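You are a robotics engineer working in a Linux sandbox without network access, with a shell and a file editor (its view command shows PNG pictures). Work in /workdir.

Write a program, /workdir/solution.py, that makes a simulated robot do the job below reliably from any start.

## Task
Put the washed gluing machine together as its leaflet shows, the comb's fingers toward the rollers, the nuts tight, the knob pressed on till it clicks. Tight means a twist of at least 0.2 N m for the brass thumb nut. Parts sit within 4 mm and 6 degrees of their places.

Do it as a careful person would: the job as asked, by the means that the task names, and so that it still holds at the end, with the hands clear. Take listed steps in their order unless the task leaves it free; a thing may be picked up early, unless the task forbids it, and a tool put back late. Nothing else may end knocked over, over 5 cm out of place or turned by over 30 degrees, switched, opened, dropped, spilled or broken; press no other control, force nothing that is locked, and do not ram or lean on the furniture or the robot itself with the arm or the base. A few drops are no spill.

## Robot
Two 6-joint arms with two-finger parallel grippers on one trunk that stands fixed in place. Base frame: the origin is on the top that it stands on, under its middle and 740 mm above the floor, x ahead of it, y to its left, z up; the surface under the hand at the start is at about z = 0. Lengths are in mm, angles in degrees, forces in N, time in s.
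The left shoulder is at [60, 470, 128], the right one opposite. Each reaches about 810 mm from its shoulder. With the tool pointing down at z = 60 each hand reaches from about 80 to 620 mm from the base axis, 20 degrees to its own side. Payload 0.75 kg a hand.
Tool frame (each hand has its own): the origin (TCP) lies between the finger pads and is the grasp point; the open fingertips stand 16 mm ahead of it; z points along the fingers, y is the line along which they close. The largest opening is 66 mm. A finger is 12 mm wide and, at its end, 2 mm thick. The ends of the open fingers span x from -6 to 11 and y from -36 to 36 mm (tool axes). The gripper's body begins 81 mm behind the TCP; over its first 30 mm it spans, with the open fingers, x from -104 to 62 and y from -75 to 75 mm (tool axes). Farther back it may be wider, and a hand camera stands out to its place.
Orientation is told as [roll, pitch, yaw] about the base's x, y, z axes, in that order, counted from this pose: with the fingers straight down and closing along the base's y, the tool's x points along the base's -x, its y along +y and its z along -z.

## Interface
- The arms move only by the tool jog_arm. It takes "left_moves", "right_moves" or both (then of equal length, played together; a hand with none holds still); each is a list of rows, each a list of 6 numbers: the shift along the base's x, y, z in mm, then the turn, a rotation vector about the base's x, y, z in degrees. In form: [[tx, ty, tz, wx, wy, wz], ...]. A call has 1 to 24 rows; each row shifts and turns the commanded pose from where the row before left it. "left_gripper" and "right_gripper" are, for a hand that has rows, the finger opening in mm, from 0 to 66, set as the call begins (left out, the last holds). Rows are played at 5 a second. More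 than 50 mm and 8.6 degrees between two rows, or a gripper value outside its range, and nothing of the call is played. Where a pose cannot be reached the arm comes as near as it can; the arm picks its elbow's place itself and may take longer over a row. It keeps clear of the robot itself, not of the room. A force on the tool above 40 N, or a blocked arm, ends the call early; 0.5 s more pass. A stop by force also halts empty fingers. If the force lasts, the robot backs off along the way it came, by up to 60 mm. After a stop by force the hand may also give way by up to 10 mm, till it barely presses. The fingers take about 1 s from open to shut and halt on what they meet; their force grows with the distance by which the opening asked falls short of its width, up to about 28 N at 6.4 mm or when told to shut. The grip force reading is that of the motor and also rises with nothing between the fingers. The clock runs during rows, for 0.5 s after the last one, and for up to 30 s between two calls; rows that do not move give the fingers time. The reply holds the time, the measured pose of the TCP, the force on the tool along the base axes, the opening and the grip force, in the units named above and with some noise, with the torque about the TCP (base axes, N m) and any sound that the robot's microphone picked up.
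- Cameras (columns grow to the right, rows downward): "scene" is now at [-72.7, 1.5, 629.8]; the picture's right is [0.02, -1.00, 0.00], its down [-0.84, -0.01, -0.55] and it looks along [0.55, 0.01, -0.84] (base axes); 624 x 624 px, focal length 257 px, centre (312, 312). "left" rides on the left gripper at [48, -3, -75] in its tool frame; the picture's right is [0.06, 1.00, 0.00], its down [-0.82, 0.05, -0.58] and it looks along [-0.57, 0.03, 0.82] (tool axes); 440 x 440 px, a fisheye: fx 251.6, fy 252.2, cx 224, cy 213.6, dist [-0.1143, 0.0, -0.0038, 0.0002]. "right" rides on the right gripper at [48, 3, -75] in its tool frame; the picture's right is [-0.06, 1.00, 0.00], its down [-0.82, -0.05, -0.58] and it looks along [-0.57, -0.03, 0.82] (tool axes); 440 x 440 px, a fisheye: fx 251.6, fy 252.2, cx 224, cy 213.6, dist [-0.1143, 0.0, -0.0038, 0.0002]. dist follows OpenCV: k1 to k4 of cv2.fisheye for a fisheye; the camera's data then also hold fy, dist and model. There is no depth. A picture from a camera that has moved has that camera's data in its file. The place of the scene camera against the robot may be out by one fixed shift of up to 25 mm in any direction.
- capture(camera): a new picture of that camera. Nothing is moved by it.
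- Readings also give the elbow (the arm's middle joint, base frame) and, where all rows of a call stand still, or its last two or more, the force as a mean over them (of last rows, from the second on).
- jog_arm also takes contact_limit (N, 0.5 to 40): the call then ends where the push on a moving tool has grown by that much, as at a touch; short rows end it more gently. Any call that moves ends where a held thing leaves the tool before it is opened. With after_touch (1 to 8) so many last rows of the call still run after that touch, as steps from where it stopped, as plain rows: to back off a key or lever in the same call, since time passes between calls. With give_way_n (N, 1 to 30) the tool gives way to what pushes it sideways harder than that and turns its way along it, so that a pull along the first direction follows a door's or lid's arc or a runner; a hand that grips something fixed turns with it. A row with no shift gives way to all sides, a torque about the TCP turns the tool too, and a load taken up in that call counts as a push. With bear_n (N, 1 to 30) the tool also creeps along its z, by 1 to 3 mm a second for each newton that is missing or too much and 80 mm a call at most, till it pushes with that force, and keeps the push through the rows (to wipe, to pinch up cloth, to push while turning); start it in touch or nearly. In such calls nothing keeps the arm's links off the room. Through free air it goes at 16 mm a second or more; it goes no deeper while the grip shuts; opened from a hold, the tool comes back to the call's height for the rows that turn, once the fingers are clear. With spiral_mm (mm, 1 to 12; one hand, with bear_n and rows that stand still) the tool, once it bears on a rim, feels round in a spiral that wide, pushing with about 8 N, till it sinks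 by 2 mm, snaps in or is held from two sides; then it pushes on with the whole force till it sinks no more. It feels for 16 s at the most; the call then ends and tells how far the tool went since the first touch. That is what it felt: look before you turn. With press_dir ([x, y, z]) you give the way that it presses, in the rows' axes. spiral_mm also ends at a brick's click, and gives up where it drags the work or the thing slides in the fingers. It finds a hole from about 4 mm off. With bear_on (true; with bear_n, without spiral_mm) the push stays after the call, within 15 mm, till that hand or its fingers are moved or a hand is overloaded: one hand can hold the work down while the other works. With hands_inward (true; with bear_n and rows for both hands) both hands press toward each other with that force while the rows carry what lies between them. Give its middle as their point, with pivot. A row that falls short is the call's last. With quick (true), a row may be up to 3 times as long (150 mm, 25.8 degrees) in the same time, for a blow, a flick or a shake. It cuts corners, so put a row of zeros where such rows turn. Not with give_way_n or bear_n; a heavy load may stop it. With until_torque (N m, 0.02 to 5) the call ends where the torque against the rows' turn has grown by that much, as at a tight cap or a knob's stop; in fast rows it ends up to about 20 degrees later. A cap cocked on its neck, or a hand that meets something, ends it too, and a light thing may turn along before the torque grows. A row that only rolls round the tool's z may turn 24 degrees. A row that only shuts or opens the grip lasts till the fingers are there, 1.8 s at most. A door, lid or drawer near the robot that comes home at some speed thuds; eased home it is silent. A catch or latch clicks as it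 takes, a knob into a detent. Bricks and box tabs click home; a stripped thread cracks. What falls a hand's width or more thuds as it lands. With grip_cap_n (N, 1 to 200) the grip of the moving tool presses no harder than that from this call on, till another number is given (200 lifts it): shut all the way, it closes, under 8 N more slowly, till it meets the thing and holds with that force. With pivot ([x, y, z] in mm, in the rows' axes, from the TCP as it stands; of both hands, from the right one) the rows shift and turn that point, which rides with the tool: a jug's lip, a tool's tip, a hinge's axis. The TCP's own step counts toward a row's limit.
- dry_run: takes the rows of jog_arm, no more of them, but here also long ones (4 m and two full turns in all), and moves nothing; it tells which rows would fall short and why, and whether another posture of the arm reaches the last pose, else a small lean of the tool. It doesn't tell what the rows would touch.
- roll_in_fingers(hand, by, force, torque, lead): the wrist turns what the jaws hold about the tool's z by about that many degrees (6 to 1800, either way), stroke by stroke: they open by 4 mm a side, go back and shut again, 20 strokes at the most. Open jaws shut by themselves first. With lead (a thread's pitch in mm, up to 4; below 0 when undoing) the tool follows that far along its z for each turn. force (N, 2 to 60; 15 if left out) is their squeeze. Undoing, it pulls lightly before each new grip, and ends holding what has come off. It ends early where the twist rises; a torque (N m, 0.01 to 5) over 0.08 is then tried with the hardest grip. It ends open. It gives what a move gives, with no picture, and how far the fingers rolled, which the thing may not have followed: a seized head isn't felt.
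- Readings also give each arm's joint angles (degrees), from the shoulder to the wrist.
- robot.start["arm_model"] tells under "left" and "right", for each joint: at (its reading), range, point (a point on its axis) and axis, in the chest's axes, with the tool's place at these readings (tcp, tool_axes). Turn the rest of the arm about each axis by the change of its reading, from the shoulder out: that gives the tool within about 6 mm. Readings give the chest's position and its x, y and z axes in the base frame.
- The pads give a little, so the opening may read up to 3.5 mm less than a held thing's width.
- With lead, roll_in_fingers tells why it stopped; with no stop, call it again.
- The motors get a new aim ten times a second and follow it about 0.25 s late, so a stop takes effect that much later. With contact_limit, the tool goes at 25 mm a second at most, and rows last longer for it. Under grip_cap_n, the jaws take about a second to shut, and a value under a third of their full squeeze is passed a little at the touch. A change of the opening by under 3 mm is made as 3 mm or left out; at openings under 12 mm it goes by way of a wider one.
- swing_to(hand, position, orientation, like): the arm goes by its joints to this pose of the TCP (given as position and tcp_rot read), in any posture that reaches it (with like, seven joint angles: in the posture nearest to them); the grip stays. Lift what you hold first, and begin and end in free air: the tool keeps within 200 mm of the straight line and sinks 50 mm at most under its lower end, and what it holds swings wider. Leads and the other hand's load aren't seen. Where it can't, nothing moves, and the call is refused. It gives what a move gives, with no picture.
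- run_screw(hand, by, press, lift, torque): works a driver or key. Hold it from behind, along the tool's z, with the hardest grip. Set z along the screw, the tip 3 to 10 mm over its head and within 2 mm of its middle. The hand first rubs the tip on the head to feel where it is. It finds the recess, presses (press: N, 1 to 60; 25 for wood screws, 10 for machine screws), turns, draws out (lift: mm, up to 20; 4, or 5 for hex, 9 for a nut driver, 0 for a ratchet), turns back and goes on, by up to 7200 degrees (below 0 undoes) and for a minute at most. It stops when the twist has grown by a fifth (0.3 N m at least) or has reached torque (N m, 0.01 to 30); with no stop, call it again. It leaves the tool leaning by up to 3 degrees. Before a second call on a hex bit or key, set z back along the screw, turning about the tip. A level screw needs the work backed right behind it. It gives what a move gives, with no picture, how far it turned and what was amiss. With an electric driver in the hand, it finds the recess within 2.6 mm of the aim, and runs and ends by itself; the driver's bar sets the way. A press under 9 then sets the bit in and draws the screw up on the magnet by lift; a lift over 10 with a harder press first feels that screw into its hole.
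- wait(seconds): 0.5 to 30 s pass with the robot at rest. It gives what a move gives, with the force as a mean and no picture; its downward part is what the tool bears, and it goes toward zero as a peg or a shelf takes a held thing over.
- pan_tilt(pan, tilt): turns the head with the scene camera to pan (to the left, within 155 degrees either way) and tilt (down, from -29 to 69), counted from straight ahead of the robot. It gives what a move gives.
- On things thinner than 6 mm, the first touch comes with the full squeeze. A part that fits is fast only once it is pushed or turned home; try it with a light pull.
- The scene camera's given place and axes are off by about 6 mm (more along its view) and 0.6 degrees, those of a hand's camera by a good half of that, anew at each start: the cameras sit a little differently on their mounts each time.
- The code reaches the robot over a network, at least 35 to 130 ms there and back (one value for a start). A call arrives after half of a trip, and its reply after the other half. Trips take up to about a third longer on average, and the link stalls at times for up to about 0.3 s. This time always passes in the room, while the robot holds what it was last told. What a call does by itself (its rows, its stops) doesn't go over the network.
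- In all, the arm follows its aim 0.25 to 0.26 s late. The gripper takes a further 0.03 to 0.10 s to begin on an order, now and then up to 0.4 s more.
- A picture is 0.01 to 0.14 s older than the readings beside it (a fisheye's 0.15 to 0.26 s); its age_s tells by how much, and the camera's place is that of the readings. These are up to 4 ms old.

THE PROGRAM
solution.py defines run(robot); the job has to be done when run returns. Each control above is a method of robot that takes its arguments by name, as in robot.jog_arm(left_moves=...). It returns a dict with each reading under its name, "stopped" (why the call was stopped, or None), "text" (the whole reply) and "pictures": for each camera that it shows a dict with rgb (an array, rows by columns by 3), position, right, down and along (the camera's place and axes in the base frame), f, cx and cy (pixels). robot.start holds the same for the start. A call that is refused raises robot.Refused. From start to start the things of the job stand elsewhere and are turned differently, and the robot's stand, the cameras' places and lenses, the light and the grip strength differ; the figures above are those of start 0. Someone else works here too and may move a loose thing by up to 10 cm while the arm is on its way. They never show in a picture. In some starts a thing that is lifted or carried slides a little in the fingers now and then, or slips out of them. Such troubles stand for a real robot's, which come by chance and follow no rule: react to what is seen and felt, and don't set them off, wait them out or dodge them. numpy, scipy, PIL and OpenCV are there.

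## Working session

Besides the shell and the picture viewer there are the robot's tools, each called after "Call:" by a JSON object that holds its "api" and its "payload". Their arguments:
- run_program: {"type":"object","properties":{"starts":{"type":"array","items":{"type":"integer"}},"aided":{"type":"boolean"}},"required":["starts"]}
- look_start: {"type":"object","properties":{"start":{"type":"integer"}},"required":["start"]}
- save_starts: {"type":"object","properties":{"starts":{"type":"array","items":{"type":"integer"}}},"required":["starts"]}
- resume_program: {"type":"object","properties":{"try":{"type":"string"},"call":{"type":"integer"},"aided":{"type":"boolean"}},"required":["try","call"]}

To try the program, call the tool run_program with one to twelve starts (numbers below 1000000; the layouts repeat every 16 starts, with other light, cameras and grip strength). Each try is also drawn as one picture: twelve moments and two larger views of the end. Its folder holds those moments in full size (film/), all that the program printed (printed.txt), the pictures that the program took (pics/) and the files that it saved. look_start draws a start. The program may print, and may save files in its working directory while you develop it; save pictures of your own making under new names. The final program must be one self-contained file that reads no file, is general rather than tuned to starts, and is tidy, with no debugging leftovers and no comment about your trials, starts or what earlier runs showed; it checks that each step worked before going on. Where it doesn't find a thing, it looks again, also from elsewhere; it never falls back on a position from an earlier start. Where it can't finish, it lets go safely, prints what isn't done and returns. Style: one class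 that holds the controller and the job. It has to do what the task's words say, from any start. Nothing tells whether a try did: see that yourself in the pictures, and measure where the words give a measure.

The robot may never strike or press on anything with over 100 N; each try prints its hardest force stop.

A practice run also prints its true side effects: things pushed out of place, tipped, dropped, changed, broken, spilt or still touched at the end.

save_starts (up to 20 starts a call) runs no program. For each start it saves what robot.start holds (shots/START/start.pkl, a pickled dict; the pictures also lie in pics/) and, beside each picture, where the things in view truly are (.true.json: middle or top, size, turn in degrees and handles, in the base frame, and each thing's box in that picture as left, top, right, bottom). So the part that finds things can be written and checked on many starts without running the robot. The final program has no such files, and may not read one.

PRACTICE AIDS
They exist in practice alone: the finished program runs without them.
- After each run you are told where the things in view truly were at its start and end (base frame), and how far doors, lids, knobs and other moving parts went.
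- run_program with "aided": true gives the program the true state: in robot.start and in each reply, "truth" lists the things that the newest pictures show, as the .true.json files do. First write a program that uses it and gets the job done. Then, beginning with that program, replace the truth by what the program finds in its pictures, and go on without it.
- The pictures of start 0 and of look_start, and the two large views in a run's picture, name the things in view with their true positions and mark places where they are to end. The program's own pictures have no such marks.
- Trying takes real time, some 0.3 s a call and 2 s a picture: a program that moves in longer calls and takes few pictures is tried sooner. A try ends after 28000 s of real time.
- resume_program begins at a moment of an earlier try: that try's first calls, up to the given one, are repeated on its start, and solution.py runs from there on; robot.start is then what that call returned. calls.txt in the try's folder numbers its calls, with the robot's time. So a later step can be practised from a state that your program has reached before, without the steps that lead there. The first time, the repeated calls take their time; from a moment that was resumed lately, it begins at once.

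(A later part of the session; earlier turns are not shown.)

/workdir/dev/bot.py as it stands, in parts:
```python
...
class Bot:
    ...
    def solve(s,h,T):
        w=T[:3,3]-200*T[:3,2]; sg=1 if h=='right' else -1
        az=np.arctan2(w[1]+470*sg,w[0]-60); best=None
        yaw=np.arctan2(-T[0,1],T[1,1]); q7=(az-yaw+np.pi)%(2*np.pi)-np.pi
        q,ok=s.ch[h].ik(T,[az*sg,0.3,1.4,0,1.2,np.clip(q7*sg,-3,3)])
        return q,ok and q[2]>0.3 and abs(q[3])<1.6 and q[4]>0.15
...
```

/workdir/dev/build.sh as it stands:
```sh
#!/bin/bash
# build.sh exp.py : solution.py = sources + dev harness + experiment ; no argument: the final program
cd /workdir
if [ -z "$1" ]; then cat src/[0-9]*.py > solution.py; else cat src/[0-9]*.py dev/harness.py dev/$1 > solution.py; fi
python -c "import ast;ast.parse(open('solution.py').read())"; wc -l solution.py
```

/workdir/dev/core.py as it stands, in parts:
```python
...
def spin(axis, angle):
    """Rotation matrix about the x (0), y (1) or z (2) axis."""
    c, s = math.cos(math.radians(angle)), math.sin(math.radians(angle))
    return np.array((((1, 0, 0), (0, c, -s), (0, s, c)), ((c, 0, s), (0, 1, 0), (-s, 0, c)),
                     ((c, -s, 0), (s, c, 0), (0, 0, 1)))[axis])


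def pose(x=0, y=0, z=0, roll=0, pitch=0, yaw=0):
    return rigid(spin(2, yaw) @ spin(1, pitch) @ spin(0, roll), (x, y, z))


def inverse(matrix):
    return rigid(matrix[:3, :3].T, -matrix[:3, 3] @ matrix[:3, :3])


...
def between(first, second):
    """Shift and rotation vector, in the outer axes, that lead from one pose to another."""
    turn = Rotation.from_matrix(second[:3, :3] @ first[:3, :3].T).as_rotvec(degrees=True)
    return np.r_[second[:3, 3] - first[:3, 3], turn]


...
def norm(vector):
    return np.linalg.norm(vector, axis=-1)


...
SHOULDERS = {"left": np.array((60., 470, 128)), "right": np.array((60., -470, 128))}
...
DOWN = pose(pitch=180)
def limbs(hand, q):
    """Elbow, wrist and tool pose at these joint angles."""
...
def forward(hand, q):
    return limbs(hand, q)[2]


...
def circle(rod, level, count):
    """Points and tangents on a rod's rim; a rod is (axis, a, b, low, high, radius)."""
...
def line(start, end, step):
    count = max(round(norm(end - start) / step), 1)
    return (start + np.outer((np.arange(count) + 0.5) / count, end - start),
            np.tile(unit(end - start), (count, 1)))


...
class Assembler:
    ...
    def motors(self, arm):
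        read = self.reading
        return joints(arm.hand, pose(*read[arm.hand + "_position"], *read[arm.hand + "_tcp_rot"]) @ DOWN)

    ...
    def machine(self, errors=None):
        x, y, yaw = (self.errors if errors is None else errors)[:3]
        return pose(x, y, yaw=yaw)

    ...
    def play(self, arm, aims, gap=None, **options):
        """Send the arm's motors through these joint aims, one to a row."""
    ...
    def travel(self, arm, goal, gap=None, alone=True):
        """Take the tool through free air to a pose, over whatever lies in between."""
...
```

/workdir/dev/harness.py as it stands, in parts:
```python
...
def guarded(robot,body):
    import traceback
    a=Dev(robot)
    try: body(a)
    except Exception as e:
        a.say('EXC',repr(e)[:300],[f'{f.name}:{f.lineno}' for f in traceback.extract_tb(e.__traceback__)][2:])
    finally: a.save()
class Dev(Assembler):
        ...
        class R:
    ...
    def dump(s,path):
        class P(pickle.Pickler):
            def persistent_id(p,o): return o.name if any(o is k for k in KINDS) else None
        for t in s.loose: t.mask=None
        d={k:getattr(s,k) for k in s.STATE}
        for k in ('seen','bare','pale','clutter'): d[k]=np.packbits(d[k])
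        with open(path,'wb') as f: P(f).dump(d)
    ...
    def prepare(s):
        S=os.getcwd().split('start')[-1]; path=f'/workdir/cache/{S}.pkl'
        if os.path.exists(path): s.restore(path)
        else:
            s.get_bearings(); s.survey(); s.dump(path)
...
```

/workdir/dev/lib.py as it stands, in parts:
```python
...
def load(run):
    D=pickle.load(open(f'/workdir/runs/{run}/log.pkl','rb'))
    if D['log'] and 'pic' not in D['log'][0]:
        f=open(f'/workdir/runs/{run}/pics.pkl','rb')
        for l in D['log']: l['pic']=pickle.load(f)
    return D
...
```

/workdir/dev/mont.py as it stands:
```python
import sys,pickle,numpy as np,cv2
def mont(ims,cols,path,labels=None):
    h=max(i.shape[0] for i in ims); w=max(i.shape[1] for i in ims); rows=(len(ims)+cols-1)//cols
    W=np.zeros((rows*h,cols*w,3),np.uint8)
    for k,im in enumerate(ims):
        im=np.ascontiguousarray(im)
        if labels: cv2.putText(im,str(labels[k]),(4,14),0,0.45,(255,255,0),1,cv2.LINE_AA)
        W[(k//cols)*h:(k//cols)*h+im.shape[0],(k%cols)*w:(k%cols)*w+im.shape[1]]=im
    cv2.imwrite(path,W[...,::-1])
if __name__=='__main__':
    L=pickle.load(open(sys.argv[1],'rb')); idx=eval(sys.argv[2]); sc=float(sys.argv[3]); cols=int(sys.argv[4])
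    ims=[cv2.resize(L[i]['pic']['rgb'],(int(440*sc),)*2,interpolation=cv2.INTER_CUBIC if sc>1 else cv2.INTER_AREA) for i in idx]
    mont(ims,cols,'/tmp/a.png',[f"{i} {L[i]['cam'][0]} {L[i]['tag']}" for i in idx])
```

```bash
cd /workdir; ls runs pics start0/pics | head -100; ls runs/014_start23 runs/014_start23/* | head -40; cat runs/014_start23/notes.txt | head -60
```

```text
pics:

runs:
002_start0
003_start13
003_start4
004_start4
005_start4
006_start0
007_start3
007_start6
008_start0
008_start4
009_start10
009_start3
010_start0
010_start10
010_start12
010_start13
010_start14
010_start2
010_start3
010_start5
010_start6
010_start7
010_start8
010_start9
011_start17
011_start18
011_start19
011_start20
011_start22
011_start23
011_start24
011_start26
011_start27
011_start28
011_start29
011_start31
014_start19
014_start22
014_start23
014_start28

start0/pics:
000_left.json
000_left.png
000_right.json
000_right.png
000_scene.json
000_scene.png
runs/014_start23/calls.txt
runs/014_start23/film.png
runs/014_start23/log.pkl
runs/014_start23/notes.txt
runs/014_start23/pics.pkl
runs/014_start23/printed.txt
runs/014_start23/solution.py

runs/014_start23:
calls.txt
film
film.png
log.pkl
notes.txt
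pics
pics.pkl
printed.txt
solution.py

runs/014_start23/film:
00_0s.png
01_24s.png
02_38s.png
03_58s.png
04_80s.png
05_101s.png
06_119s.png
07_151s.png
08_185s.png
09_221s.png
10_248s.png
11_282s.png

runs/014_start23/pics:
000_left.json
000_left.png
000_right.json
000_right.png
000_scene.json
000_scene.png
[61 185s L27] scan [(np.float64(1.6759079850989074), np.float64(0.7759079850989072), array([-0.05,  1.10, -1.76, -0.40, -0.37,  0.73]))]
[61 185s L27] refit 0.81 [ 0.28  0.21 -1.76  0.06 -0.26 -0.08]
[63 188s L28] refit 0.7 [-0.68 -0.91  1.46 -0.08  0.32 -0.12]
[64 189s L28] miss [0.25 0.96 0.03 0.18 0.02 0.02]
[65 190s L28] gap 18.6
[67 192s L29] hold 0.73 120 [-0.54 -0.21 -0.10 -0.16  0.43  0.18] frame 0.00 0
[69 198s L30] hold 0.77 114 [ 0.07 -0.01 -0.07  0.25 -0.29  0.04] frame 0.73 512
[71 199s L31] hold 0.75 119 [ 0.02  0.03 -0.11 -0.15 -0.14  0.12] frame 0.72 506
[77 204s L32] hold 0.76 114 [ 0.09  0.09 -0.03 -0.09  0.08 -0.22] frame 0.73 493
[78 206s L32] TRY 0 [0.00 0.00] before [-0.12  0.22  5.07  0.12  0.12  0.30] after [ 0.01  0.51 -2.53  0.13 -0.18  0.24] [2.1, 0.1, 11.0]
[79 209s L32]  wiggle 1.2 [-1.05 -0.85 -9.87 -0.45  0.02 -0.15] [-1.5, -3.6, -1.6]
[80 209s L33] hold 0.74 117 [-0.77 -0.11  0.73 -0.00 -2.58  0.31] frame 0.71 454
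[83 212s L34] hold 0.75 118 [ 0.61  0.00 -0.48  0.55  2.21 -0.08] frame 0.75 505
[86 214s L35] hold 0.74 112 [ 0.07  0.05 -0.18  0.11  0.15 -0.22] frame 0.74 458
[87 216s L35] TRY 1 [0.00 0.00] before [ 0.31 -0.64  4.75 -0.10  0.05  0.32] after [-0.08  0.14 -2.25 -0.09 -0.15  0.35] [3.2, -0.1, 10.9]
[88 219s L35]  wiggle 1.2 [ 0.44 -1.16 -7.73 -0.18  0.06 -0.11] [3.1, 0.8, 1.6]
[89 219s L36] hold 0.71 117 [-0.13 -0.10  0.05  0.22 -0.58  0.29] frame 0.73 467
[92 222s L37] hold 0.78 112 [ 0.07  0.11  0.03 -0.31  0.45 -0.05] frame 0.74 517
[98 226s L38] hold 0.77 113 [-0.06 -0.01  0.03 -0.15 -0.22 -0.04] frame 0.74 512
[99 228s L38] TRY 2 [0.00 0.00] before [ 0.16  2.05  5.18  0.64 -0.34 -0.20] after [ 0.90 -0.24 -5.27  0.05 -0.52  0.14] [0.9, 0.6, 2.0]
[100 228s L39] hold 0.69 119 [ 0.39  0.03 -0.40  0.05  1.15  0.09] frame 0.73 486
[103 230s L40] hold 0.77 117 [-0.39 -0.02  0.52  0.03 -0.80 -0.11] frame 0.73 505
[109 235s L41] hold 0.73 116 [ 0.08  0.08 -0.13 -0.25  0.03 -0.14] frame 0.74 452
[110 237s L41] TRY 3 [0.00 0.00] before [ 0.55 -0.64  5.27  0.28 -0.27 -0.02] after [ 0.16 -0.48 -7.10  0.19 -0.16 -0.06] [2.0, 0.8, 1.6]
[111 237s L42] hold 0.74 118 [ 0.16  0.01 -0.29 -0.11  0.11 -0.03] frame 0.73 484
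[114 240s L43] hold 0.75 120 [-0.17 -0.02  0.30 -0.24 -0.15  0.06] frame 0.72 509
[118 242s L44] hold 0.75 117 [ 0.01 -0.03 -0.10  0.26 -0.10  0.13] frame 0.72 489
[119 244s L44] TRY 4 [0.04 1.35] before [ 0.17  1.45  5.02 -0.46  0.04  0.37] after [ 0.45  3.87 -0.72  0.34  0.14 -0.14] [1.1, 0.8, 12.9]
[120 248s L44]  wiggle 1.2 [ 0.49  3.83 -0.69  1.33 -0.17 -0.48] [-1.1, -1.8, 9.9]
[121 251s L44]  wiggle 2.0 [ 0.51  3.74 -0.80  1.42 -0.26 -0.30] [-2.0, -2.6, 8.8]
[122 254s L44]  wiggle 3.0 [ 0.71  3.84 -0.90  1.42 -0.26 -0.30] [-1.7, -1.4, 8.6]
[123 254s L45] hold 0.75 117 [-0.04  0.00 -0.10  0.42  0.33 -0.16] frame 0.72 520
[126 256s L46] hold 0.77 112 [ 0.13  0.01 -0.14  0.10  0.32 -0.00] frame 0.73 512
[128 257s L47] hold 0.79 109 [-0.11 -0.04  0.10  0.18 -0.33  0.13] frame 0.73 508
[129 259s L47] TRY 5 [-1.07  1.35] before [-2.03  1.82  4.82 -0.14 -0.28  0.36] after [ 0.31  0.68 -5.37 -0.13 -0.28 -0.29] [0.6, 1.4, 1.3]
[130 259s L48] hold 0.75 110 [ 0.10  0.08 -0.27 -0.19 -0.03 -0.04] frame 0.73 491
[133 262s L49] hold 0.77 110 [-0.10 -0.07  0.29  0.20  0.17 -0.00] frame 0.75 515
[139 266s L50] hold 0.77 110 [-0.01  0.08 -0.15 -0.22 -0.35 -0.11] frame 0.74 465
[140 268s L50] TRY 6 [-0.56 -0.23] before [ 0.38 -0.41  5.60  0.17 -0.50 -0.12] after [ 0.56  0.49 -2.42  0.67 -0.70 -0.05] [3.3, 0.7, 7.9]
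[141 271s L50]  wiggle 1.2 [ 0.78 -0.46 -9.39  0.48 -0.49 -0.20] [2.3, 0.9, -1.3]
[142 271s L51] hold 0.73 110 [-0.47 -0.01  0.38 -0.35 -1.61  0.06] frame 0.74 420
[145 274s L52] hold 0.77 112 [ 0.35 -0.04 -0.15  0.29  1.54 -0.09] frame 0.74 500
[151 278s L53] hold 0.75 111 [ 0.04 -0.02 -0.03  0.08  0.05  0.13] frame 0.75 436
[152 280s L53] TRY 7 [ 0.98 -0.27] before [ 0.55 -1.54  5.36 -0.15  0.42 -0.12] after [ 0.64  1.36 -5.46 -0.14 -0.18  0.03] [0.8, 0.5, 2.4]
[153 280s L54] hold 0.74 111 [ 0.01  0.03 -0.17 -0.03 -0.37 -0.04] frame 0.72 481
```

View /workdir/start0/pics/000_scene.png

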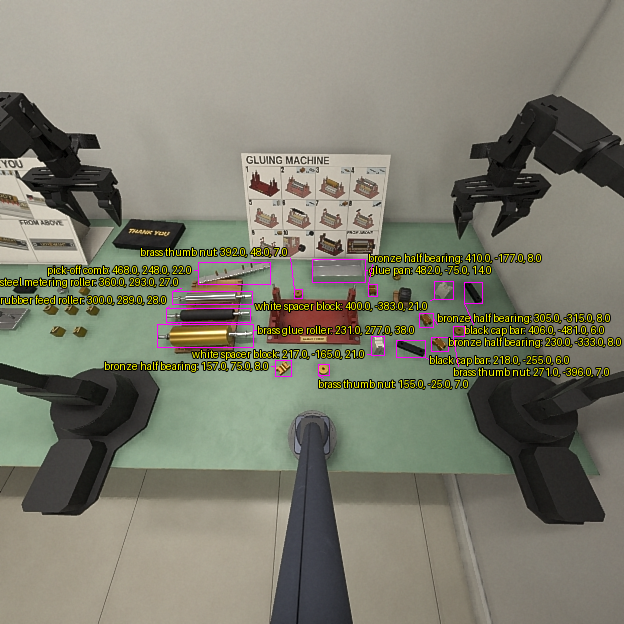

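```bash
cd /workdir; cat > dev/e_id.py <<'EOF'
def body(a):
    a.prepare(); rng=np.random.default_rng(1); arm=a.arms[0]
    a.travel(arm,a.machine()@pose(0,-100,170)@DOWN)
    base=arm.aim.copy(); L=[]
    def go(d,n=1):
        a.play(arm,[base+d]*n); r=a.reading
        L.append((arm.aim.copy(),a.motors(arm),r['right_contact_force'],r['right_moment'],r['right_joint angles']))
    for s in np.r_[np.arange(0,1.4,.07),np.arange(1.4,-1.4,-.07)]: go(np.ones(6)*s)
    d=np.ones(6)*-1.4
    for k in range(70):
        d=np.clip(d*0.5+rng.normal(0,0.8,6),-2,2); go(d)
    pickle.dump(L,open('id.pkl','wb'))
def run(robot): guarded(robot,body)
EOF
dev/build.sh e_id.py
```

```text
1292 solution.py
```

Call:
{"api": "run_program", "payload": {"starts": [19,23]}}

```text
start 19: the program ran to its end; ended at 107 s after 132 calls; force stops 0; side effects: none; picture: runs/015_start19/film.png
truly, at the start (base frame, mm): 
truly, at the end (base frame, mm):

start 23: the program ran to its end; ended at 110 s after 132 calls; force stops 0; side effects: none; picture: runs/015_start23/film.png
truly, at the start (base frame, mm): 
truly, at the end (base frame, mm):
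```

```bash
cd /workdir; cat > dev/t_id.py <<'EOF'
from lib import *
def plot(series,w=440,h=330,rng=None):
    im=np.full((h,w,3),255,np.uint8); (x0,x1),(y0,y1)=rng
    f=lambda x,y:(int((x-x0)/(x1-x0)*w),int(h-(y-y0)/(y1-y0)*h))
    for g in np.arange(-3,3,.5):
        cv2.line(im,f(g,y0),f(g,y1),(225,225,225)); cv2.line(im,f(x0,g),f(x1,g),(225,225,225))
    for X,Y,c,l in series:
        P=[f(x,y) for x,y in zip(X,Y)]
        for k,p in enumerate(P):
            cv2.circle(im,p,2,c,-1)
            if l and k: cv2.line(im,P[k-1],p,c)
    return im
ims=[[],[]]
Ls=[pickle.load(open(f'/workdir/runs/015_start{s}/id.pkl','rb')) for s in (19,23)]
for j in range(6):
    S=[];T=[]
    for L,c in zip(Ls,((255,0,0),(0,0,255))):
        A=np.array([l[0] for l in L]);Q=np.array([l[1] for l in L]); sag=np.mean(A-Q,0)
        S.append((A[:60,j]-A[0,j],Q[:60,j]+sag[j]-A[0,j],c,1))
        T.append(((A[60:]-Q[59:-1]-sag)[:,j],(A[60:]-Q[60:]-sag)[:,j],c,0))
    ims[0].append(plot(S,rng=((-1.6,1.6),(-1.6,1.6)),w=260,h=300)); ims[1].append(plot(T,rng=((-2.5,2.5),(-1,1)),w=260,h=300))
mont(ims[0]+ims[1],6,'/tmp/a.png',[str(j) for j in range(6)]*2)
for L in Ls:
    A=np.array([l[0] for l in L]);Q=np.array([l[1] for l in L]); tau=[]
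    for l in L:
        T=forward('right',l[1]); J=np.array([between(T,forward('right',l[1]+0.01*e))/0.01 for e in np.eye(6)])
        J[:,:3]*=57.3/1000; tau.append(J@np.r_[l[2],l[3]])
    tau=np.array(tau); print('sag',np.mean(A-Q,0),'kp',np.array([np.polyfit(np.radians((A-Q)[:,j]),tau[:,j],1)[0] for j in range(6)]),'corr',np.array([np.corrcoef((A-Q)[:,j],tau[:,j])[0,1] for j in range(6)]),'tau sd',tau.std(0))
print(J[:,:3]*1000/57.3, Q[0])
EOF
cd dev; python t_id.py
```

```text
sag [-0.04 -0.15 -0.65  0.13  0.24  0.14] kp [-11.37 -33.41 -90.07  -8.43 -15.40  -6.60] corr [-0.25 -0.61 -0.68 -0.19 -0.13 -0.77] tau sd [0.21 0.49 0.80 0.12 0.48 0.05]
sag [-0.17 -0.00 -0.77  0.34  0.23 -0.21] kp [ -19.93  -40.90 -118.60  -12.55  -52.51   -6.88] corr [-0.49 -0.63 -0.81 -0.30 -0.35 -0.64] tau sd [0.23 0.57 0.97 0.12 0.52 0.05]
[[-5.61  4.17  0.00]
 [ 0.34  0.45 -6.99]
 [-2.68 -3.53 -5.08]
 [-2.73  2.09  0.07]
 [-2.12 -2.77  0.07]
 [ 0.00  0.00  0.00]] [52.95 19.84 79.39  1.14 81.08 54.67]
```

View /tmp/a.png

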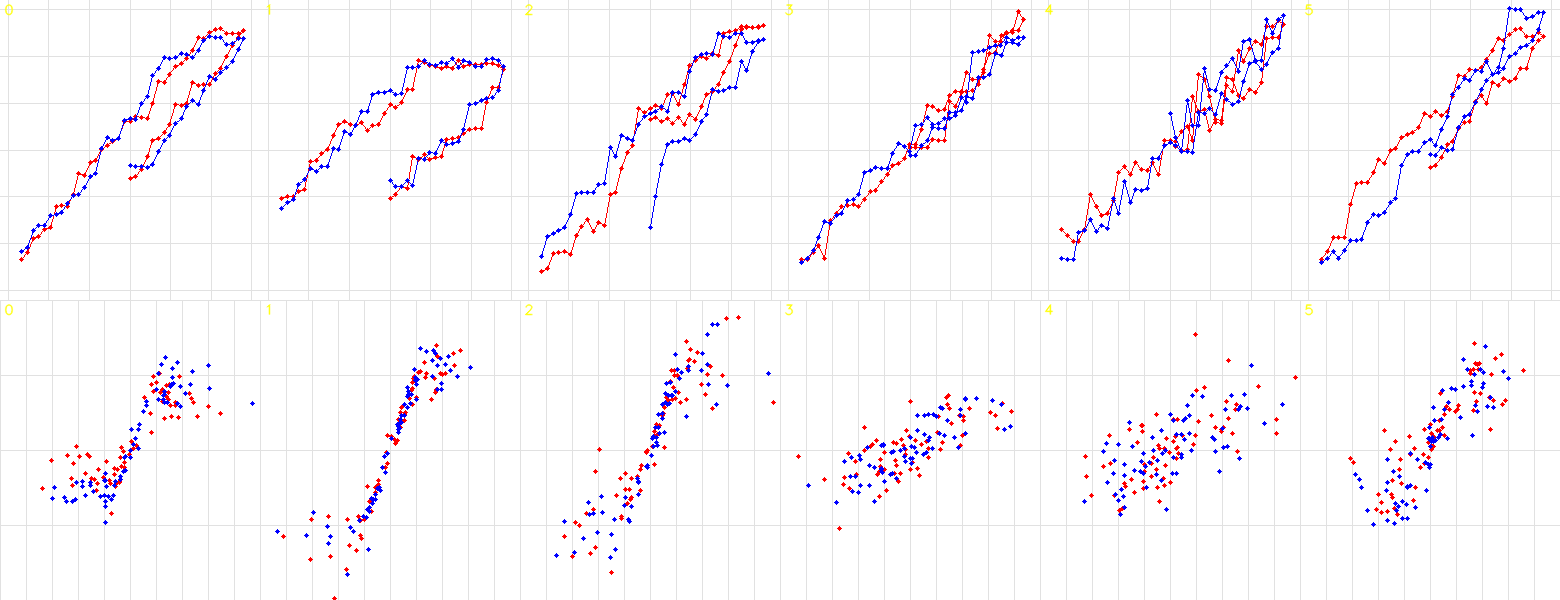

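```bash
cd /workdir/dev; cat > t_id2.py <<'EOF'
from lib import *
L=pickle.load(open(f'/workdir/runs/015_start19/id.pkl','rb'))
A0=L[0][0]
for l in L[:44]:
    print('%.2f'%(l[0]-A0)[0],l[1]-A0,np.array(l[4]).round(1)[[0,1,3,4,5,6]],l[2])
EOF
python t_id2.py
```

```text
0.00 [-0.26 -0.36  0.98 -0.11 -0.15 -0.33] [55.00  9.70 89.70 -5.50 81.60 50.60] [-0.9, -3.6, -0.7]
0.07 [-0.25 -0.32  1.00 -0.11 -0.21 -0.31] [55.10  9.80 89.70 -5.50 81.60 50.60] [-3.1, -3.6, -0.6]
0.14 [-0.18 -0.24  0.96 -0.11 -0.25 -0.23] [55.10  9.80 89.70 -5.50 81.50 50.70] [0.0, -2.3, 0.1]
0.21 [-0.03 -0.26  0.98 -0.10 -0.24 -0.09] [55.20  9.80 89.70 -5.50 81.50 50.80] [-1.6, -1.2, 0.6]
0.28 [ 0.13  0.08  0.93 -0.02  0.32 -0.05] [55.40 10.20 89.70 -5.30 82.00 50.80] [-2.3, -3.5, -1.5]
0.35 [ 0.16  0.05  1.00 -0.03  0.16  0.09] [55.40 10.20 89.70 -5.30 81.90 50.90] [0.2, -1.1, -0.7]
0.42 [ 0.23  0.10  0.92 -0.03  0.19  0.15] [55.50 10.20 89.70 -5.30 81.90 51.00] [0.8, 0.2, 0.7]
0.49 [ 0.31  0.05  1.03  0.39 -0.04  0.16] [55.60 10.20 89.70 -4.90 81.80 51.00] [0.3, 0.5, 1.1]
0.56 [0.52 0.07 0.98 0.33 0.08 0.38] [55.80 10.20 89.70 -5.00 81.80 51.20] [0.3, 0.8, 0.3]
0.63 [0.51 0.08 1.12 0.49 0.07 0.44] [55.80 10.20 89.90 -4.80 81.80 51.20] [0.1, 0.7, 1.4]
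0.70 [0.53 0.27 1.25 0.49 0.52 0.35] [55.80 10.40 90.00 -4.80 82.20 51.20] [-0.7, -1.6, -0.7]
0.77 [0.75 0.28 1.27 0.50 0.51 0.57] [56.00 10.40 90.00 -4.80 82.30 51.40] [0.8, -0.4, 1.7]
0.84 [0.73 0.29 1.35 0.56 0.34 0.54] [56.00 10.40 90.10 -4.80 82.10 51.50] [0.6, 0.4, 1.8]
0.91 [0.73 0.33 1.48 0.72 0.30 0.62] [56.00 10.40 90.20 -4.60 82.10 51.50] [-0.2, -0.8, 1.0]
0.98 [0.73 0.37 1.60 0.90 0.41 0.59] [56.00 10.40 90.40 -4.40 82.10 51.50] [0.1, 0.9, 1.6]
1.05 [0.86 0.38 1.77 0.91 0.37 0.61] [56.10 10.40 90.60 -4.40 82.10 51.50] [2.1, 0.5, 1.5]
1.12 [0.90 0.38 1.94 1.09 0.47 0.72] [56.10 10.40 90.70 -4.20 82.20 51.50] [-0.6, -1.6, 1.2]
1.19 [1.04 0.66 1.97 1.11 0.94 0.73] [56.30 10.80 90.70 -4.20 82.70 51.60] [-1.1, -2.6, 0.5]
1.26 [1.16 0.82 1.96 1.14 0.96 0.94] [56.40 10.90 90.70 -4.20 82.70 51.80] [-1.2, -2.4, 0.0]
1.33 [1.24 0.82 1.96 1.15 0.96 1.02] [56.50 10.90 90.70 -4.20 82.70 51.90] [0.6, -0.9, 0.5]
1.40 [1.31 1.01 1.98 1.26 1.10 1.06] [56.60 11.10 90.70 -4.00 82.90 52.00] [-1.3, -2.5, -0.2]
1.33 [1.28 1.05 1.96 1.35 1.14 1.11] [56.60 11.10 90.70 -4.00 82.90 52.00] [-1.7, -1.4, -0.4]
1.26 [1.28 1.07 1.96 1.12 1.07 1.06] [56.60 11.10 90.70 -4.20 82.80 52.00] [-0.6, -2.4, -0.7]
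1.19 [1.28 1.07 1.96 1.12 1.07 1.06] [56.60 11.10 90.70 -4.20 82.80 52.00] [-1.3, -1.9, -1.1]
1.12 [1.34 1.06 1.96 1.03 0.88 1.15] [56.60 11.10 90.70 -4.30 82.60 52.00] [-0.9, -0.6, -1.3]
1.05 [1.33 1.07 1.92 1.03 0.92 1.14] [56.60 11.10 90.70 -4.30 82.60 52.00] [-0.5, -2.9, -2.0]
0.98 [1.29 1.06 1.91 1.09 0.84 1.09] [56.60 11.10 90.70 -4.30 82.60 52.00] [-1.1, -0.1, -0.5]
0.91 [1.22 1.05 1.89 0.70 0.70 1.02] [56.50 11.10 90.60 -4.70 82.40 51.90] [-0.1, 0.4, -0.4]
0.84 [1.24 1.10 1.66 0.62 0.82 1.04] [56.50 11.10 90.50 -4.70 82.50 51.90] [-1.4, -1.6, -1.5]
0.77 [1.09 1.02 1.68 0.62 0.38 0.92] [56.40 11.10 90.40 -4.60 82.10 51.80] [1.4, 2.4, -1.0]
0.70 [1.02 1.05 1.63 0.70 0.45 0.82] [56.30 11.10 90.40 -4.60 82.10 51.70] [-0.3, 0.7, -1.9]
0.63 [0.96 1.02 1.65 0.50 0.04 0.74] [56.20 11.10 90.30 -4.80 81.90 51.60] [0.8, 1.6, -0.4]
0.56 [0.93 1.05 1.61 0.49 0.05 0.70] [56.20 11.10 90.30 -4.80 81.80 51.60] [-0.9, 0.2, -1.7]
0.49 [0.85 1.05 1.55 0.45 0.32 0.71] [56.10 11.10 90.30 -4.80 82.10 51.50] [-0.6, 0.1, -2.7]
0.42 [0.76 1.08 1.35 0.31 0.51 0.64] [56.10 11.10 90.20 -5.00 82.10 51.50] [-0.5, 0.2, -1.6]
0.35 [0.77 1.11 1.13 0.29 0.56 0.65] [56.00 11.10 90.00 -5.00 82.10 51.50] [0.5, 0.6, -2.5]
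0.28 [ 0.53  0.80  1.25  0.33 -0.14  0.43] [55.80 10.90 90.00 -5.00 81.60 51.30] [1.3, 2.8, -1.2]
0.21 [0.37 0.80 1.24 0.34 0.00 0.27] [55.70 10.90 90.00 -5.00 81.70 51.10] [-0.3, 0.6, -1.4]
0.14 [ 0.38  0.66  1.09  0.09 -0.04  0.22] [55.70 10.70 89.90 -5.20 81.70 51.10] [-0.3, -0.8, -2.4]
0.07 [ 0.39  0.61  1.13 -0.07 -0.15  0.27] [55.70 10.70 89.90 -5.40 81.60 51.10] [-0.2, 1.4, -1.9]
0.00 [ 0.34  0.63  1.09 -0.07 -0.15  0.21] [55.60 10.70 89.90 -5.40 81.60 51.10] [0.1, 1.2, -2.1]
-0.07 [ 0.34  0.54  1.05 -0.23 -0.14  0.24] [55.60 10.60 89.80 -5.50 81.60 51.10] [-0.1, -0.3, -2.2]
-0.14 [ 0.16  0.42  1.09 -0.27 -0.50  0.09] [55.40 10.50 89.80 -5.50 81.30 50.90] [0.4, 0.7, -2.3]
-0.21 [ 0.13  0.42  0.69 -0.30 -0.38  0.04] [55.40 10.50 89.40 -5.60 81.30 50.90] [0.8, 1.4, -1.8]
```

```bash
cd /workdir/dev; cat > t_id3.py <<'EOF'
from lib import *
for s in (19,23):
    L=pickle.load(open(f'/workdir/runs/015_start{s}/id.pkl','rb'))
    A=np.array([l[0] for l in L]);Q=np.array([l[1] for l in L]); R=Q-A
    dA=np.vstack([np.zeros(6),A[1:]-Q[:-1]-np.mean(A-Q,0)])
    T=[forward('right',a) for a in A]
    C={}
    for k,n in enumerate('xyz'): C[n]=np.array([t[k,3] for t in T])
    E=np.array([Rotation.from_matrix((t@inverse(DOWN))[:3,:3]).as_euler('xyz',degrees=True) for t in T])
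    for k,n in enumerate(('roll','pitch','yaw')): C[n]=E[:,k]
    for k in range(6): C['q%d'%k]=A[:,k]
    for j in (0,3,4,5):
        B=np.c_[np.ones(len(A)),np.tanh(dA[:,j]/.3),dA[:,j]]; r=R[:,j]-B@np.linalg.lstsq(B,R[:,j],rcond=None)[0]
        out=[]
        for n,c in C.items():
            ps=np.geomspace(0.3,4,1500) if n in 'xyz' else np.geomspace(0.08,1.5,1500)
            z=np.abs(np.exp(2j*np.pi*c[None]/ps[:,None])@r)/len(r)/r.std()*1.414
            out.append((z.max().round(2),n,ps[z.argmax()].round(3)))
        print(s,j,'sd %.2f'%r.std(),[(float(a),b,float(c)) for a,b,c in sorted(out)[::-1][:4]])
EOF
python t_id3.py; cat /workdir/runs/015_start19/calls.txt | sed -n '5,8p' | cut -c1-400
```

```text
19 0 sd 0.10 [(0.51, 'y', 3.262), (0.37, 'x', 0.437), (0.37, 'roll', 0.12), (0.36, 'pitch', 0.089)]
19 3 sd 0.11 [(0.33, 'pitch', 0.109), (0.3, 'yaw', 0.201), (0.28, 'z', 0.307), (0.28, 'q1', 0.394)]
19 4 sd 0.17 [(0.3, 'x', 0.424), (0.3, 'q5', 0.226), (0.28, 'q4', 0.182), (0.28, 'pitch', 0.094)]
19 5 sd 0.14 [(0.39, 'y', 2.956), (0.36, 'pitch', 0.181), (0.35, 'yaw', 0.823), (0.34, 'x', 0.876)]
23 0 sd 0.08 [(0.43, 'y', 1.244), (0.39, 'yaw', 1.007), (0.39, 'pitch', 0.174), (0.32, 'x', 0.443)]
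23 3 sd 0.10 [(0.35, 'q0', 0.304), (0.3, 'yaw', 1.116), (0.29, 'z', 0.595), (0.27, 'x', 0.436)]
23 4 sd 0.15 [(0.33, 'q5', 0.106), (0.32, 'q0', 0.251), (0.29, 'z', 0.746), (0.29, 'y', 0.372)]
23 5 sd 0.12 [(0.42, 'y', 0.305), (0.35, 'yaw', 0.983), (0.33, 'z', 0.787), (0.33, 'q5', 0.318)]
5 6.5 s jog_arm
6 7.3 s jog_arm
7 8.1 s jog_arm
8 8.8 s jog_arm
```

```bash
cd /workdir/dev; cat > t_id4.py <<'EOF'
from lib import *
def jac(q):
    R0=spin(2,q[0]); e,w,T=limbs('right',q); f=R0@spin(1,q[1]+q[2]); r3=f@spin(2,q[3]); S=SHOULDERS['right']
    ax=np.array([Z,R0[:,1],R0[:,1],f[:,2],r3[:,1],T[:3,2]]); pt=np.array([S,S,e,w,w,w])
    return T,np.c_[np.cross(ax,T[:3,3]-pt)/1000,ax].T
def err(T,G):
    M=G[:3,:3]@T[:3,:3].T
    return np.r_[(G[:3,3]-T[:3,3])/1000,(M[2,1]-M[1,2])/2,(M[0,2]-M[2,0])/2,(M[1,0]-M[0,1])/2]
def sim(A,lam,w,tp,tr,sub=2,N=30):
    q=A[0].copy(); out=[]; W=np.r_[1,1,1,w,w,w]; prev=A[0]
    for a in A:
        for s in range(1,sub+1):
            G=forward('right',prev+(a-prev)*s/sub)
            for it in range(N):
                T,J=jac(q); e=err(T,G)
                if norm(e[:3])<tp and norm(e[3:])<tr: break
                J=J*W[:,None]; q=q+np.degrees(J.T@np.linalg.solve(J@J.T+lam**2*np.eye(6),e*W))
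        prev=a; out.append(q)
    return np.array(out)
def score(B,Q):
    res=[]
    for j in range(6):
        best=(9,0,0)
        for F in np.arange(0,.75,.03):
            sag=np.mean(B[:,j]-Q[:,j]); p=np.clip(Q[:-1,j],B[1:,j]-sag-F,B[1:,j]-sag+F); best=min(best,(np.std((p-Q[1:,j])[60:]),F,np.std((p-Q[1:,j])[:60])))
        res.append(best)
    return np.array(res)
if __name__=='__main__':
    L=pickle.load(open(f'/workdir/runs/015_start19/id.pkl','rb'))
    A=np.array([l[0] for l in L]);Q=np.array([l[1] for l in L]); print('plain',score(A,Q).T)
    out=[]
    for lam,w,tp,tr in itertools.product((.02,.05,.1),(.1,.3,1),(.0005,.001,.002),(.005,.01,.02)):
        s=score(sim(A,lam,w,tp,tr),Q); out.append((s[:,0].sum(),lam,w,tp,tr,s))
    for o in sorted(out,key=lambda o:o[0])[:6]: print(o[:5],o[5].T.ravel())
EOF
time python t_id4.py
```

```text
plain [[0.10 0.10 0.16 0.14 0.17 0.15]
 [0.24 0.57 0.48 0.12 0.18 0.30]
 [0.07 0.14 0.11 0.09 0.17 0.10]]
(np.float64(0.7968901364511958), 0.02, 0.1, 0.002, 0.02) [0.10 0.10 0.15 0.14 0.17 0.15 0.24 0.57 0.45 0.09 0.15 0.27 0.07 0.12 0.11 0.10 0.17 0.10]
(np.float64(0.7970603115794804), 0.02, 0.1, 0.002, 0.01) [0.10 0.10 0.15 0.14 0.17 0.15 0.24 0.57 0.45 0.12 0.15 0.27 0.07 0.12 0.11 0.10 0.17 0.10]
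(np.float64(0.7980459592035968), 0.02, 0.1, 0.002, 0.005) [0.10 0.10 0.15 0.14 0.17 0.15 0.24 0.57 0.45 0.12 0.15 0.27 0.07 0.12 0.11 0.10 0.18 0.10]
(np.float64(0.7987179377332525), 0.02, 0.1, 0.001, 0.02) [0.10 0.10 0.15 0.14 0.17 0.15 0.24 0.57 0.45 0.12 0.15 0.27 0.07 0.14 0.11 0.09 0.17 0.10]
(np.float64(0.7987952827468714), 0.05, 0.3, 0.002, 0.01) [0.10 0.10 0.15 0.14 0.17 0.15 0.24 0.54 0.42 0.12 0.15 0.27 0.07 0.13 0.11 0.10 0.17 0.10]
(np.float64(0.7988464141422205), 0.02, 0.1, 0.001, 0.005) [0.10 0.10 0.15 0.14 0.17 0.15 0.24 0.57 0.45 0.12 0.15 0.27 0.07 0.14 0.11 0.09 0.17 0.10]
real	0m3.640s
user	0m3.820s
sys	0m0.020s
```

```bash
cd /workdir; cat > dev/e_id.py <<'EOF'
def body(a):
    a.prepare(); rng=np.random.default_rng(1); arm=a.arms[0]
    a.travel(arm,a.machine()@pose(0,-100,170)@DOWN)
    L=[]
    def go(tag,row,n=1):
        a.reading=r=a.robot.jog_arm(right_moves=[list(map(float,row))]*n)
        L.append((tag,row,a.motors(arm),r['right_position'],r['right_tcp_rot'],r['right_contact_force'],r['right_moment']))
    for k in range(14): go('zero',np.zeros(6))
    for k in range(24): go('x',np.r_[0.3,0,0,0,0,0])
    for k in range(24): go('y',np.r_[0,0.3,0,0,0,0])
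    for k in range(24): go('z',np.r_[0,0,0.5,0,0,0])
    for k in range(24): go('yaw',np.r_[0,0,0,0,0,0.1])
    for k in range(10): go('zero4',np.zeros(6),4)
    pickle.dump(L,open('id.pkl','wb'))
def run(robot): guarded(robot,body)
EOF
dev/build.sh e_id.py
```

```text
1294 solution.py
```

Call:
{"api": "run_program", "payload": {"starts": [19]}}

```text
start 19: the program ran to its end; ended at 104 s after 122 calls; force stops 0; side effects: none; picture: runs/016_start19/film.png
truly, at the start (base frame, mm): 
truly, at the end (base frame, mm):
```

```bash
cd /workdir/dev; cat > t_id2.py <<'EOF'
from lib import *
L=pickle.load(open(sorted(glob.glob('/workdir/runs/*_start19/id.pkl'))[-1],'rb'))
for k,l in enumerate(L):
    if k<14 or k>=110 or l[0] in('x','yaw') or k%2: print(l[0],*['%5.2f'%v for v in l[2]-L[0][2]],'|',*['%5.1f'%v for v in np.r_[l[3],l[4]]-np.r_[L[0][3],L[0][4]]])
EOF
python t_id2.py
```

```text
zero  0.00  0.00  0.00  0.00  0.00  0.00 |   0.0   0.0   0.0   0.0   0.0   0.0
zero  0.00  0.00  0.00  0.00  0.00  0.00 |   0.0   0.0   0.0   0.0   0.0   0.0
zero  0.00  0.00  0.00  0.00  0.00  0.00 |   0.0   0.0   0.0   0.0   0.0   0.0
zero  0.00  0.00  0.00  0.00  0.00  0.00 |   0.0   0.0   0.0   0.0   0.0   0.0
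zero  0.00  0.00  0.00  0.00  0.00  0.00 |   0.0   0.0   0.0   0.0   0.0   0.0
zero  0.00  0.00  0.00  0.00  0.00  0.00 |   0.0   0.0   0.0   0.0   0.0   0.0
zero  0.00  0.00  0.00  0.00  0.00  0.00 |   0.0   0.0   0.0   0.0   0.0   0.0
zero  0.00  0.00  0.00  0.00  0.00  0.00 |   0.0   0.0   0.0   0.0   0.0   0.0
zero  0.00  0.00  0.00  0.00  0.00  0.00 |   0.0   0.0   0.0   0.0   0.0   0.0
zero  0.00  0.00  0.00  0.00  0.00  0.00 |   0.0   0.0   0.0   0.0   0.0   0.0
zero  0.00  0.00  0.00  0.00  0.00  0.00 |   0.0   0.0   0.0   0.0   0.0   0.0
zero  0.00  0.00  0.00  0.00  0.00  0.00 |   0.0   0.0   0.0   0.0   0.0   0.0
zero  0.00  0.00  0.00  0.00  0.00  0.00 |   0.0   0.0   0.0   0.0   0.0   0.0
zero  0.00  0.00  0.00  0.00  0.00  0.00 |   0.0   0.0   0.0   0.0   0.0   0.0
x  0.00  0.04 -0.06  0.00  0.02  0.00 |   0.1   0.2   0.0   0.0   0.0   0.0
x  0.00  0.04 -0.06  0.00  0.02  0.00 |   0.1   0.2   0.0   0.0   0.0   0.0
x  0.00  0.04 -0.06  0.00  0.02  0.00 |   0.1   0.2   0.0   0.0   0.0   0.0
x  0.00  0.04 -0.06  0.00  0.02  0.00 |   0.1   0.2   0.0   0.0   0.0   0.0
x  0.04  0.30 -0.31  0.00  0.02  0.04 |   0.6   1.4  -0.5   0.0   0.0   0.0
x  0.04  0.30 -0.31  0.00  0.02  0.04 |   0.6   1.4  -0.5   0.0   0.0   0.0
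x  0.04  0.30 -0.31  0.00  0.02  0.04 |   0.6   1.4  -0.5   0.0   0.0   0.0
x  0.05  0.37 -0.49  0.00  0.12  0.04 |   0.8   1.8  -0.1   0.0   0.0   0.0
x  0.06  0.34 -0.45  0.00  0.11  0.05 |   0.7   1.7  -0.1   0.0   0.0   0.0
x  0.06  0.34 -0.45  0.00  0.11  0.05 |   0.7   1.7  -0.1   0.0   0.0   0.0
x  0.03  0.24 -0.41 -0.01  0.03  0.02 |   0.9   1.6   0.4   0.1  -0.1   0.0
x  0.03  0.24 -0.41 -0.01  0.03  0.02 |   0.9   1.6   0.4   0.1  -0.1   0.0
x  0.03  0.24 -0.41 -0.01  0.03  0.02 |   0.9   1.6   0.4   0.1  -0.1   0.0
x  0.03  0.24 -0.41 -0.01  0.03  0.02 |   0.9   1.6   0.4   0.1  -0.1   0.0
x  0.03  0.30 -0.56 -0.01  0.13  0.02 |   1.1   1.9   0.8   0.1  -0.1   0.0
x  0.03  0.30 -0.56 -0.01  0.13  0.02 |   1.1   1.9   0.8   0.1  -0.1   0.0
x  0.00  0.52 -0.76  0.00  0.23 -0.02 |   1.6   2.3   0.2   0.0   0.0   0.0
x -0.03  0.53 -0.77  0.00  0.23 -0.05 |   1.8   2.2   0.2   0.0   0.0   0.0
x -0.03  0.53 -0.77  0.00  0.23 -0.05 |   1.8   2.2   0.2   0.0   0.0   0.0
x -0.03  0.53 -0.77  0.00  0.23 -0.05 |   1.8   2.2   0.2   0.0   0.0   0.0
x -0.03  0.53 -0.77  0.00  0.23 -0.05 |   1.8   2.2   0.2   0.0   0.0   0.0
x -0.03  0.53 -0.77  0.00  0.23 -0.05 |   1.8   2.2   0.2   0.0   0.0   0.0
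x -0.18  0.63 -0.87  0.00  0.22 -0.20 |   3.0   2.0   0.0   0.0   0.0   0.0
x -0.18  0.63 -0.87  0.00  0.22 -0.20 |   3.0   2.0   0.0   0.0   0.0   0.0
y -0.19  0.66 -1.08 -0.01  0.26 -0.22 |   3.5   2.6   0.9   0.1  -0.1   0.0
y -0.19  0.66 -1.08 -0.01  0.26 -0.22 |   3.5   2.6   0.9   0.1  -0.1   0.0
y -0.20  0.87 -1.43  0.01  0.54 -0.25 |   3.9   3.1   1.2   0.0   0.0   0.0
y -0.18  1.04 -1.48  0.00  0.43 -0.22 |   4.2   3.8   0.3   0.0   0.0   0.0
y -0.18  1.21 -1.85  0.01  0.62 -0.14 |   4.8   4.6   0.9   0.0   0.0  -0.1
y -0.16  1.44 -2.03  0.01  0.58 -0.11 |   5.3   5.6   0.2   0.0   0.0  -0.1
y -0.16  1.50 -2.21  0.01  0.70 -0.12 |   5.5   5.9   0.7   0.0   0.0  -0.1
y -0.17  1.52 -2.14  0.01  0.61 -0.13 |   5.6   5.9   0.2   0.0   0.0  -0.1
y -0.17  1.52 -2.14  0.01  0.61 -0.13 |   5.6   5.9   0.2   0.0   0.0  -0.1
y -0.17  1.52 -2.14  0.01  0.61 -0.13 |   5.6   5.9   0.2   0.0   0.0  -0.1
y -0.14  1.65 -2.40  0.01  0.74 -0.12 |   5.9   6.6   0.6   0.0   0.0  -0.1
y -0.17  1.79 -2.44  0.01  0.63 -0.23 |   6.4   7.0  -0.2   0.0   0.0   0.0
z -0.18  1.85 -2.64  0.02  0.91 -0.26 |   6.4   6.9   0.4  -0.1   0.1   0.0
z -0.14  1.80 -2.78  0.01  0.96 -0.23 |   6.4   7.4   1.5   0.0   0.0   0.0
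z -0.10  1.86 -2.97 -0.05  1.19 -0.10 |   6.4   7.5   2.1  -0.1   0.0  -0.1
z -0.12  1.85 -3.08  0.03  1.36 -0.15 |   6.2   7.4   2.7  -0.1   0.1  -0.1
z -0.13  1.83 -3.46  0.02  1.62 -0.19 |   6.7   7.9   4.8   0.0   0.0  -0.1
z -0.11  1.83 -3.46  0.02  1.62 -0.17 |   6.6   8.0   4.8   0.0   0.0  -0.1
z -0.06  1.81 -3.65 -0.04  1.92 -0.12 |   6.3   7.9   6.0  -0.1   0.0  -0.1
z -0.05  1.83 -4.00 -0.04  2.24 -0.15 |   6.5   8.2   7.6  -0.1   0.0  -0.1
z -0.06  1.82 -3.98 -0.04  2.23 -0.16 |   6.5   8.1   7.6  -0.1   0.0  -0.1
z -0.02  1.84 -4.27 -0.03  2.51 -0.14 |   6.4   8.5   9.0  -0.1   0.0  -0.1
z -0.10  1.84 -4.43  0.04  2.72 -0.26 |   6.6   8.2   9.8  -0.1   0.1  -0.1
z -0.07  1.79 -4.38 -0.02  2.80 -0.22 |   6.3   7.8   9.9  -0.2   0.1  -0.1
yaw -0.07  1.79 -4.38 -0.02  2.80 -0.22 |   6.3   7.8   9.9  -0.2   0.1  -0.1
yaw -0.07  1.79 -4.38 -0.02  2.80 -0.22 |   6.3   7.8   9.9  -0.2   0.1  -0.1
yaw -0.07  1.86 -4.48 -0.02  2.83 -0.22 |   6.5   8.1   9.9  -0.2   0.1  -0.1
yaw -0.07  1.86 -4.48 -0.02  2.83 -0.22 |   6.5   8.1   9.9  -0.2   0.1  -0.1
yaw -0.07  1.86 -4.48 -0.02  2.83 -0.22 |   6.5   8.1   9.9  -0.2   0.1  -0.1
yaw -0.08  1.84 -4.45 -0.23  2.87 -0.60 |   7.0   7.4  10.0  -0.4   0.0   0.3
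yaw -0.07  1.83 -4.43 -0.23  2.87 -0.58 |   6.9   7.4  10.0  -0.4   0.0   0.3
yaw -0.07  1.83 -4.43 -0.23  2.87 -0.58 |   6.9   7.4  10.0  -0.4   0.0   0.3
yaw -0.07  1.83 -4.43 -0.23  2.87 -0.58 |   6.9   7.4  10.0  -0.4   0.0   0.3
yaw -0.07  1.83 -4.43 -0.23  2.87 -0.58 |   6.9   7.4  10.0  -0.4   0.0   0.3
yaw -0.08  1.78 -4.45  0.04  2.83 -1.44 |   6.3   8.0  10.3  -0.2   0.2   1.1
yaw -0.08  1.78 -4.45  0.04  2.83 -1.44 |   6.3   8.0  10.3  -0.2   0.2   1.1
yaw -0.08  1.78 -4.45  0.04  2.83 -1.44 |   6.3   8.0  10.3  -0.2   0.2   1.1
yaw -0.07  1.80 -4.47  0.04  2.83 -1.43 |   6.3   8.1  10.3  -0.2   0.2   1.1
yaw -0.05  1.78 -4.43  0.02  2.53 -1.39 |   6.7   8.9  10.2   0.0   0.0   1.1
yaw -0.04  1.79 -4.44  0.02  2.53 -1.48 |   6.7   9.0  10.2   0.0   0.0   1.2
yaw -0.04  1.79 -4.44  0.02  2.53 -1.48 |   6.7   9.0  10.2   0.0   0.0   1.2
yaw -0.04  1.79 -4.44  0.02  2.53 -1.48 |   6.7   9.0  10.2   0.0   0.0   1.2
yaw  0.07  1.83 -4.50 -0.20  2.59 -1.84 |   6.7   9.1  10.3  -0.2  -0.1   1.7
yaw  0.09  1.82 -4.48 -0.26  2.66 -1.81 |   6.6   8.8  10.3  -0.3  -0.1   1.7
yaw  0.10  1.79 -4.45 -0.26  2.65 -1.81 |   6.5   8.7  10.3  -0.3  -0.1   1.7
yaw  0.09  1.82 -4.48 -0.26  2.66 -1.81 |   6.6   8.8  10.3  -0.3  -0.1   1.7
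yaw  0.09  1.82 -4.48 -0.26  2.66 -1.81 |   6.6   8.8  10.3  -0.3  -0.1   1.7
yaw  0.05  1.86 -4.56  0.02  2.74 -2.71 |   6.1   9.2  10.3  -0.2   0.2   2.5
zero4  0.06  1.85 -4.54  0.02  2.74 -2.70 |   6.0   9.2  10.3  -0.2   0.2   2.5
zero4  0.06  1.85 -4.54  0.02  2.74 -2.70 |   6.0   9.2  10.3  -0.2   0.2   2.5
zero4  0.06  1.85 -4.54  0.02  2.74 -2.70 |   6.0   9.2  10.3  -0.2   0.2   2.5
zero4  0.06  1.85 -4.54  0.02  2.74 -2.70 |   6.0   9.2  10.3  -0.2   0.2   2.5
zero4  0.06  1.85 -4.54  0.02  2.74 -2.70 |   6.0   9.2  10.3  -0.2   0.2   2.5
zero4  0.06  1.85 -4.54  0.02  2.74 -2.70 |   6.0   9.2  10.3  -0.2   0.2   2.5
zero4  0.06  1.85 -4.54  0.02  2.74 -2.70 |   6.0   9.2  10.3  -0.2   0.2   2.5
zero4  0.06  1.85 -4.54  0.02  2.74 -2.70 |   6.0   9.2  10.3  -0.2   0.2   2.5
zero4  0.07  1.86 -4.56  0.02  2.74 -2.69 |   6.0   9.3  10.3  -0.2   0.2   2.5
zero4  0.07  1.86 -4.56  0.02  2.74 -2.69 |   6.0   9.3  10.3  -0.2   0.2   2.5
```

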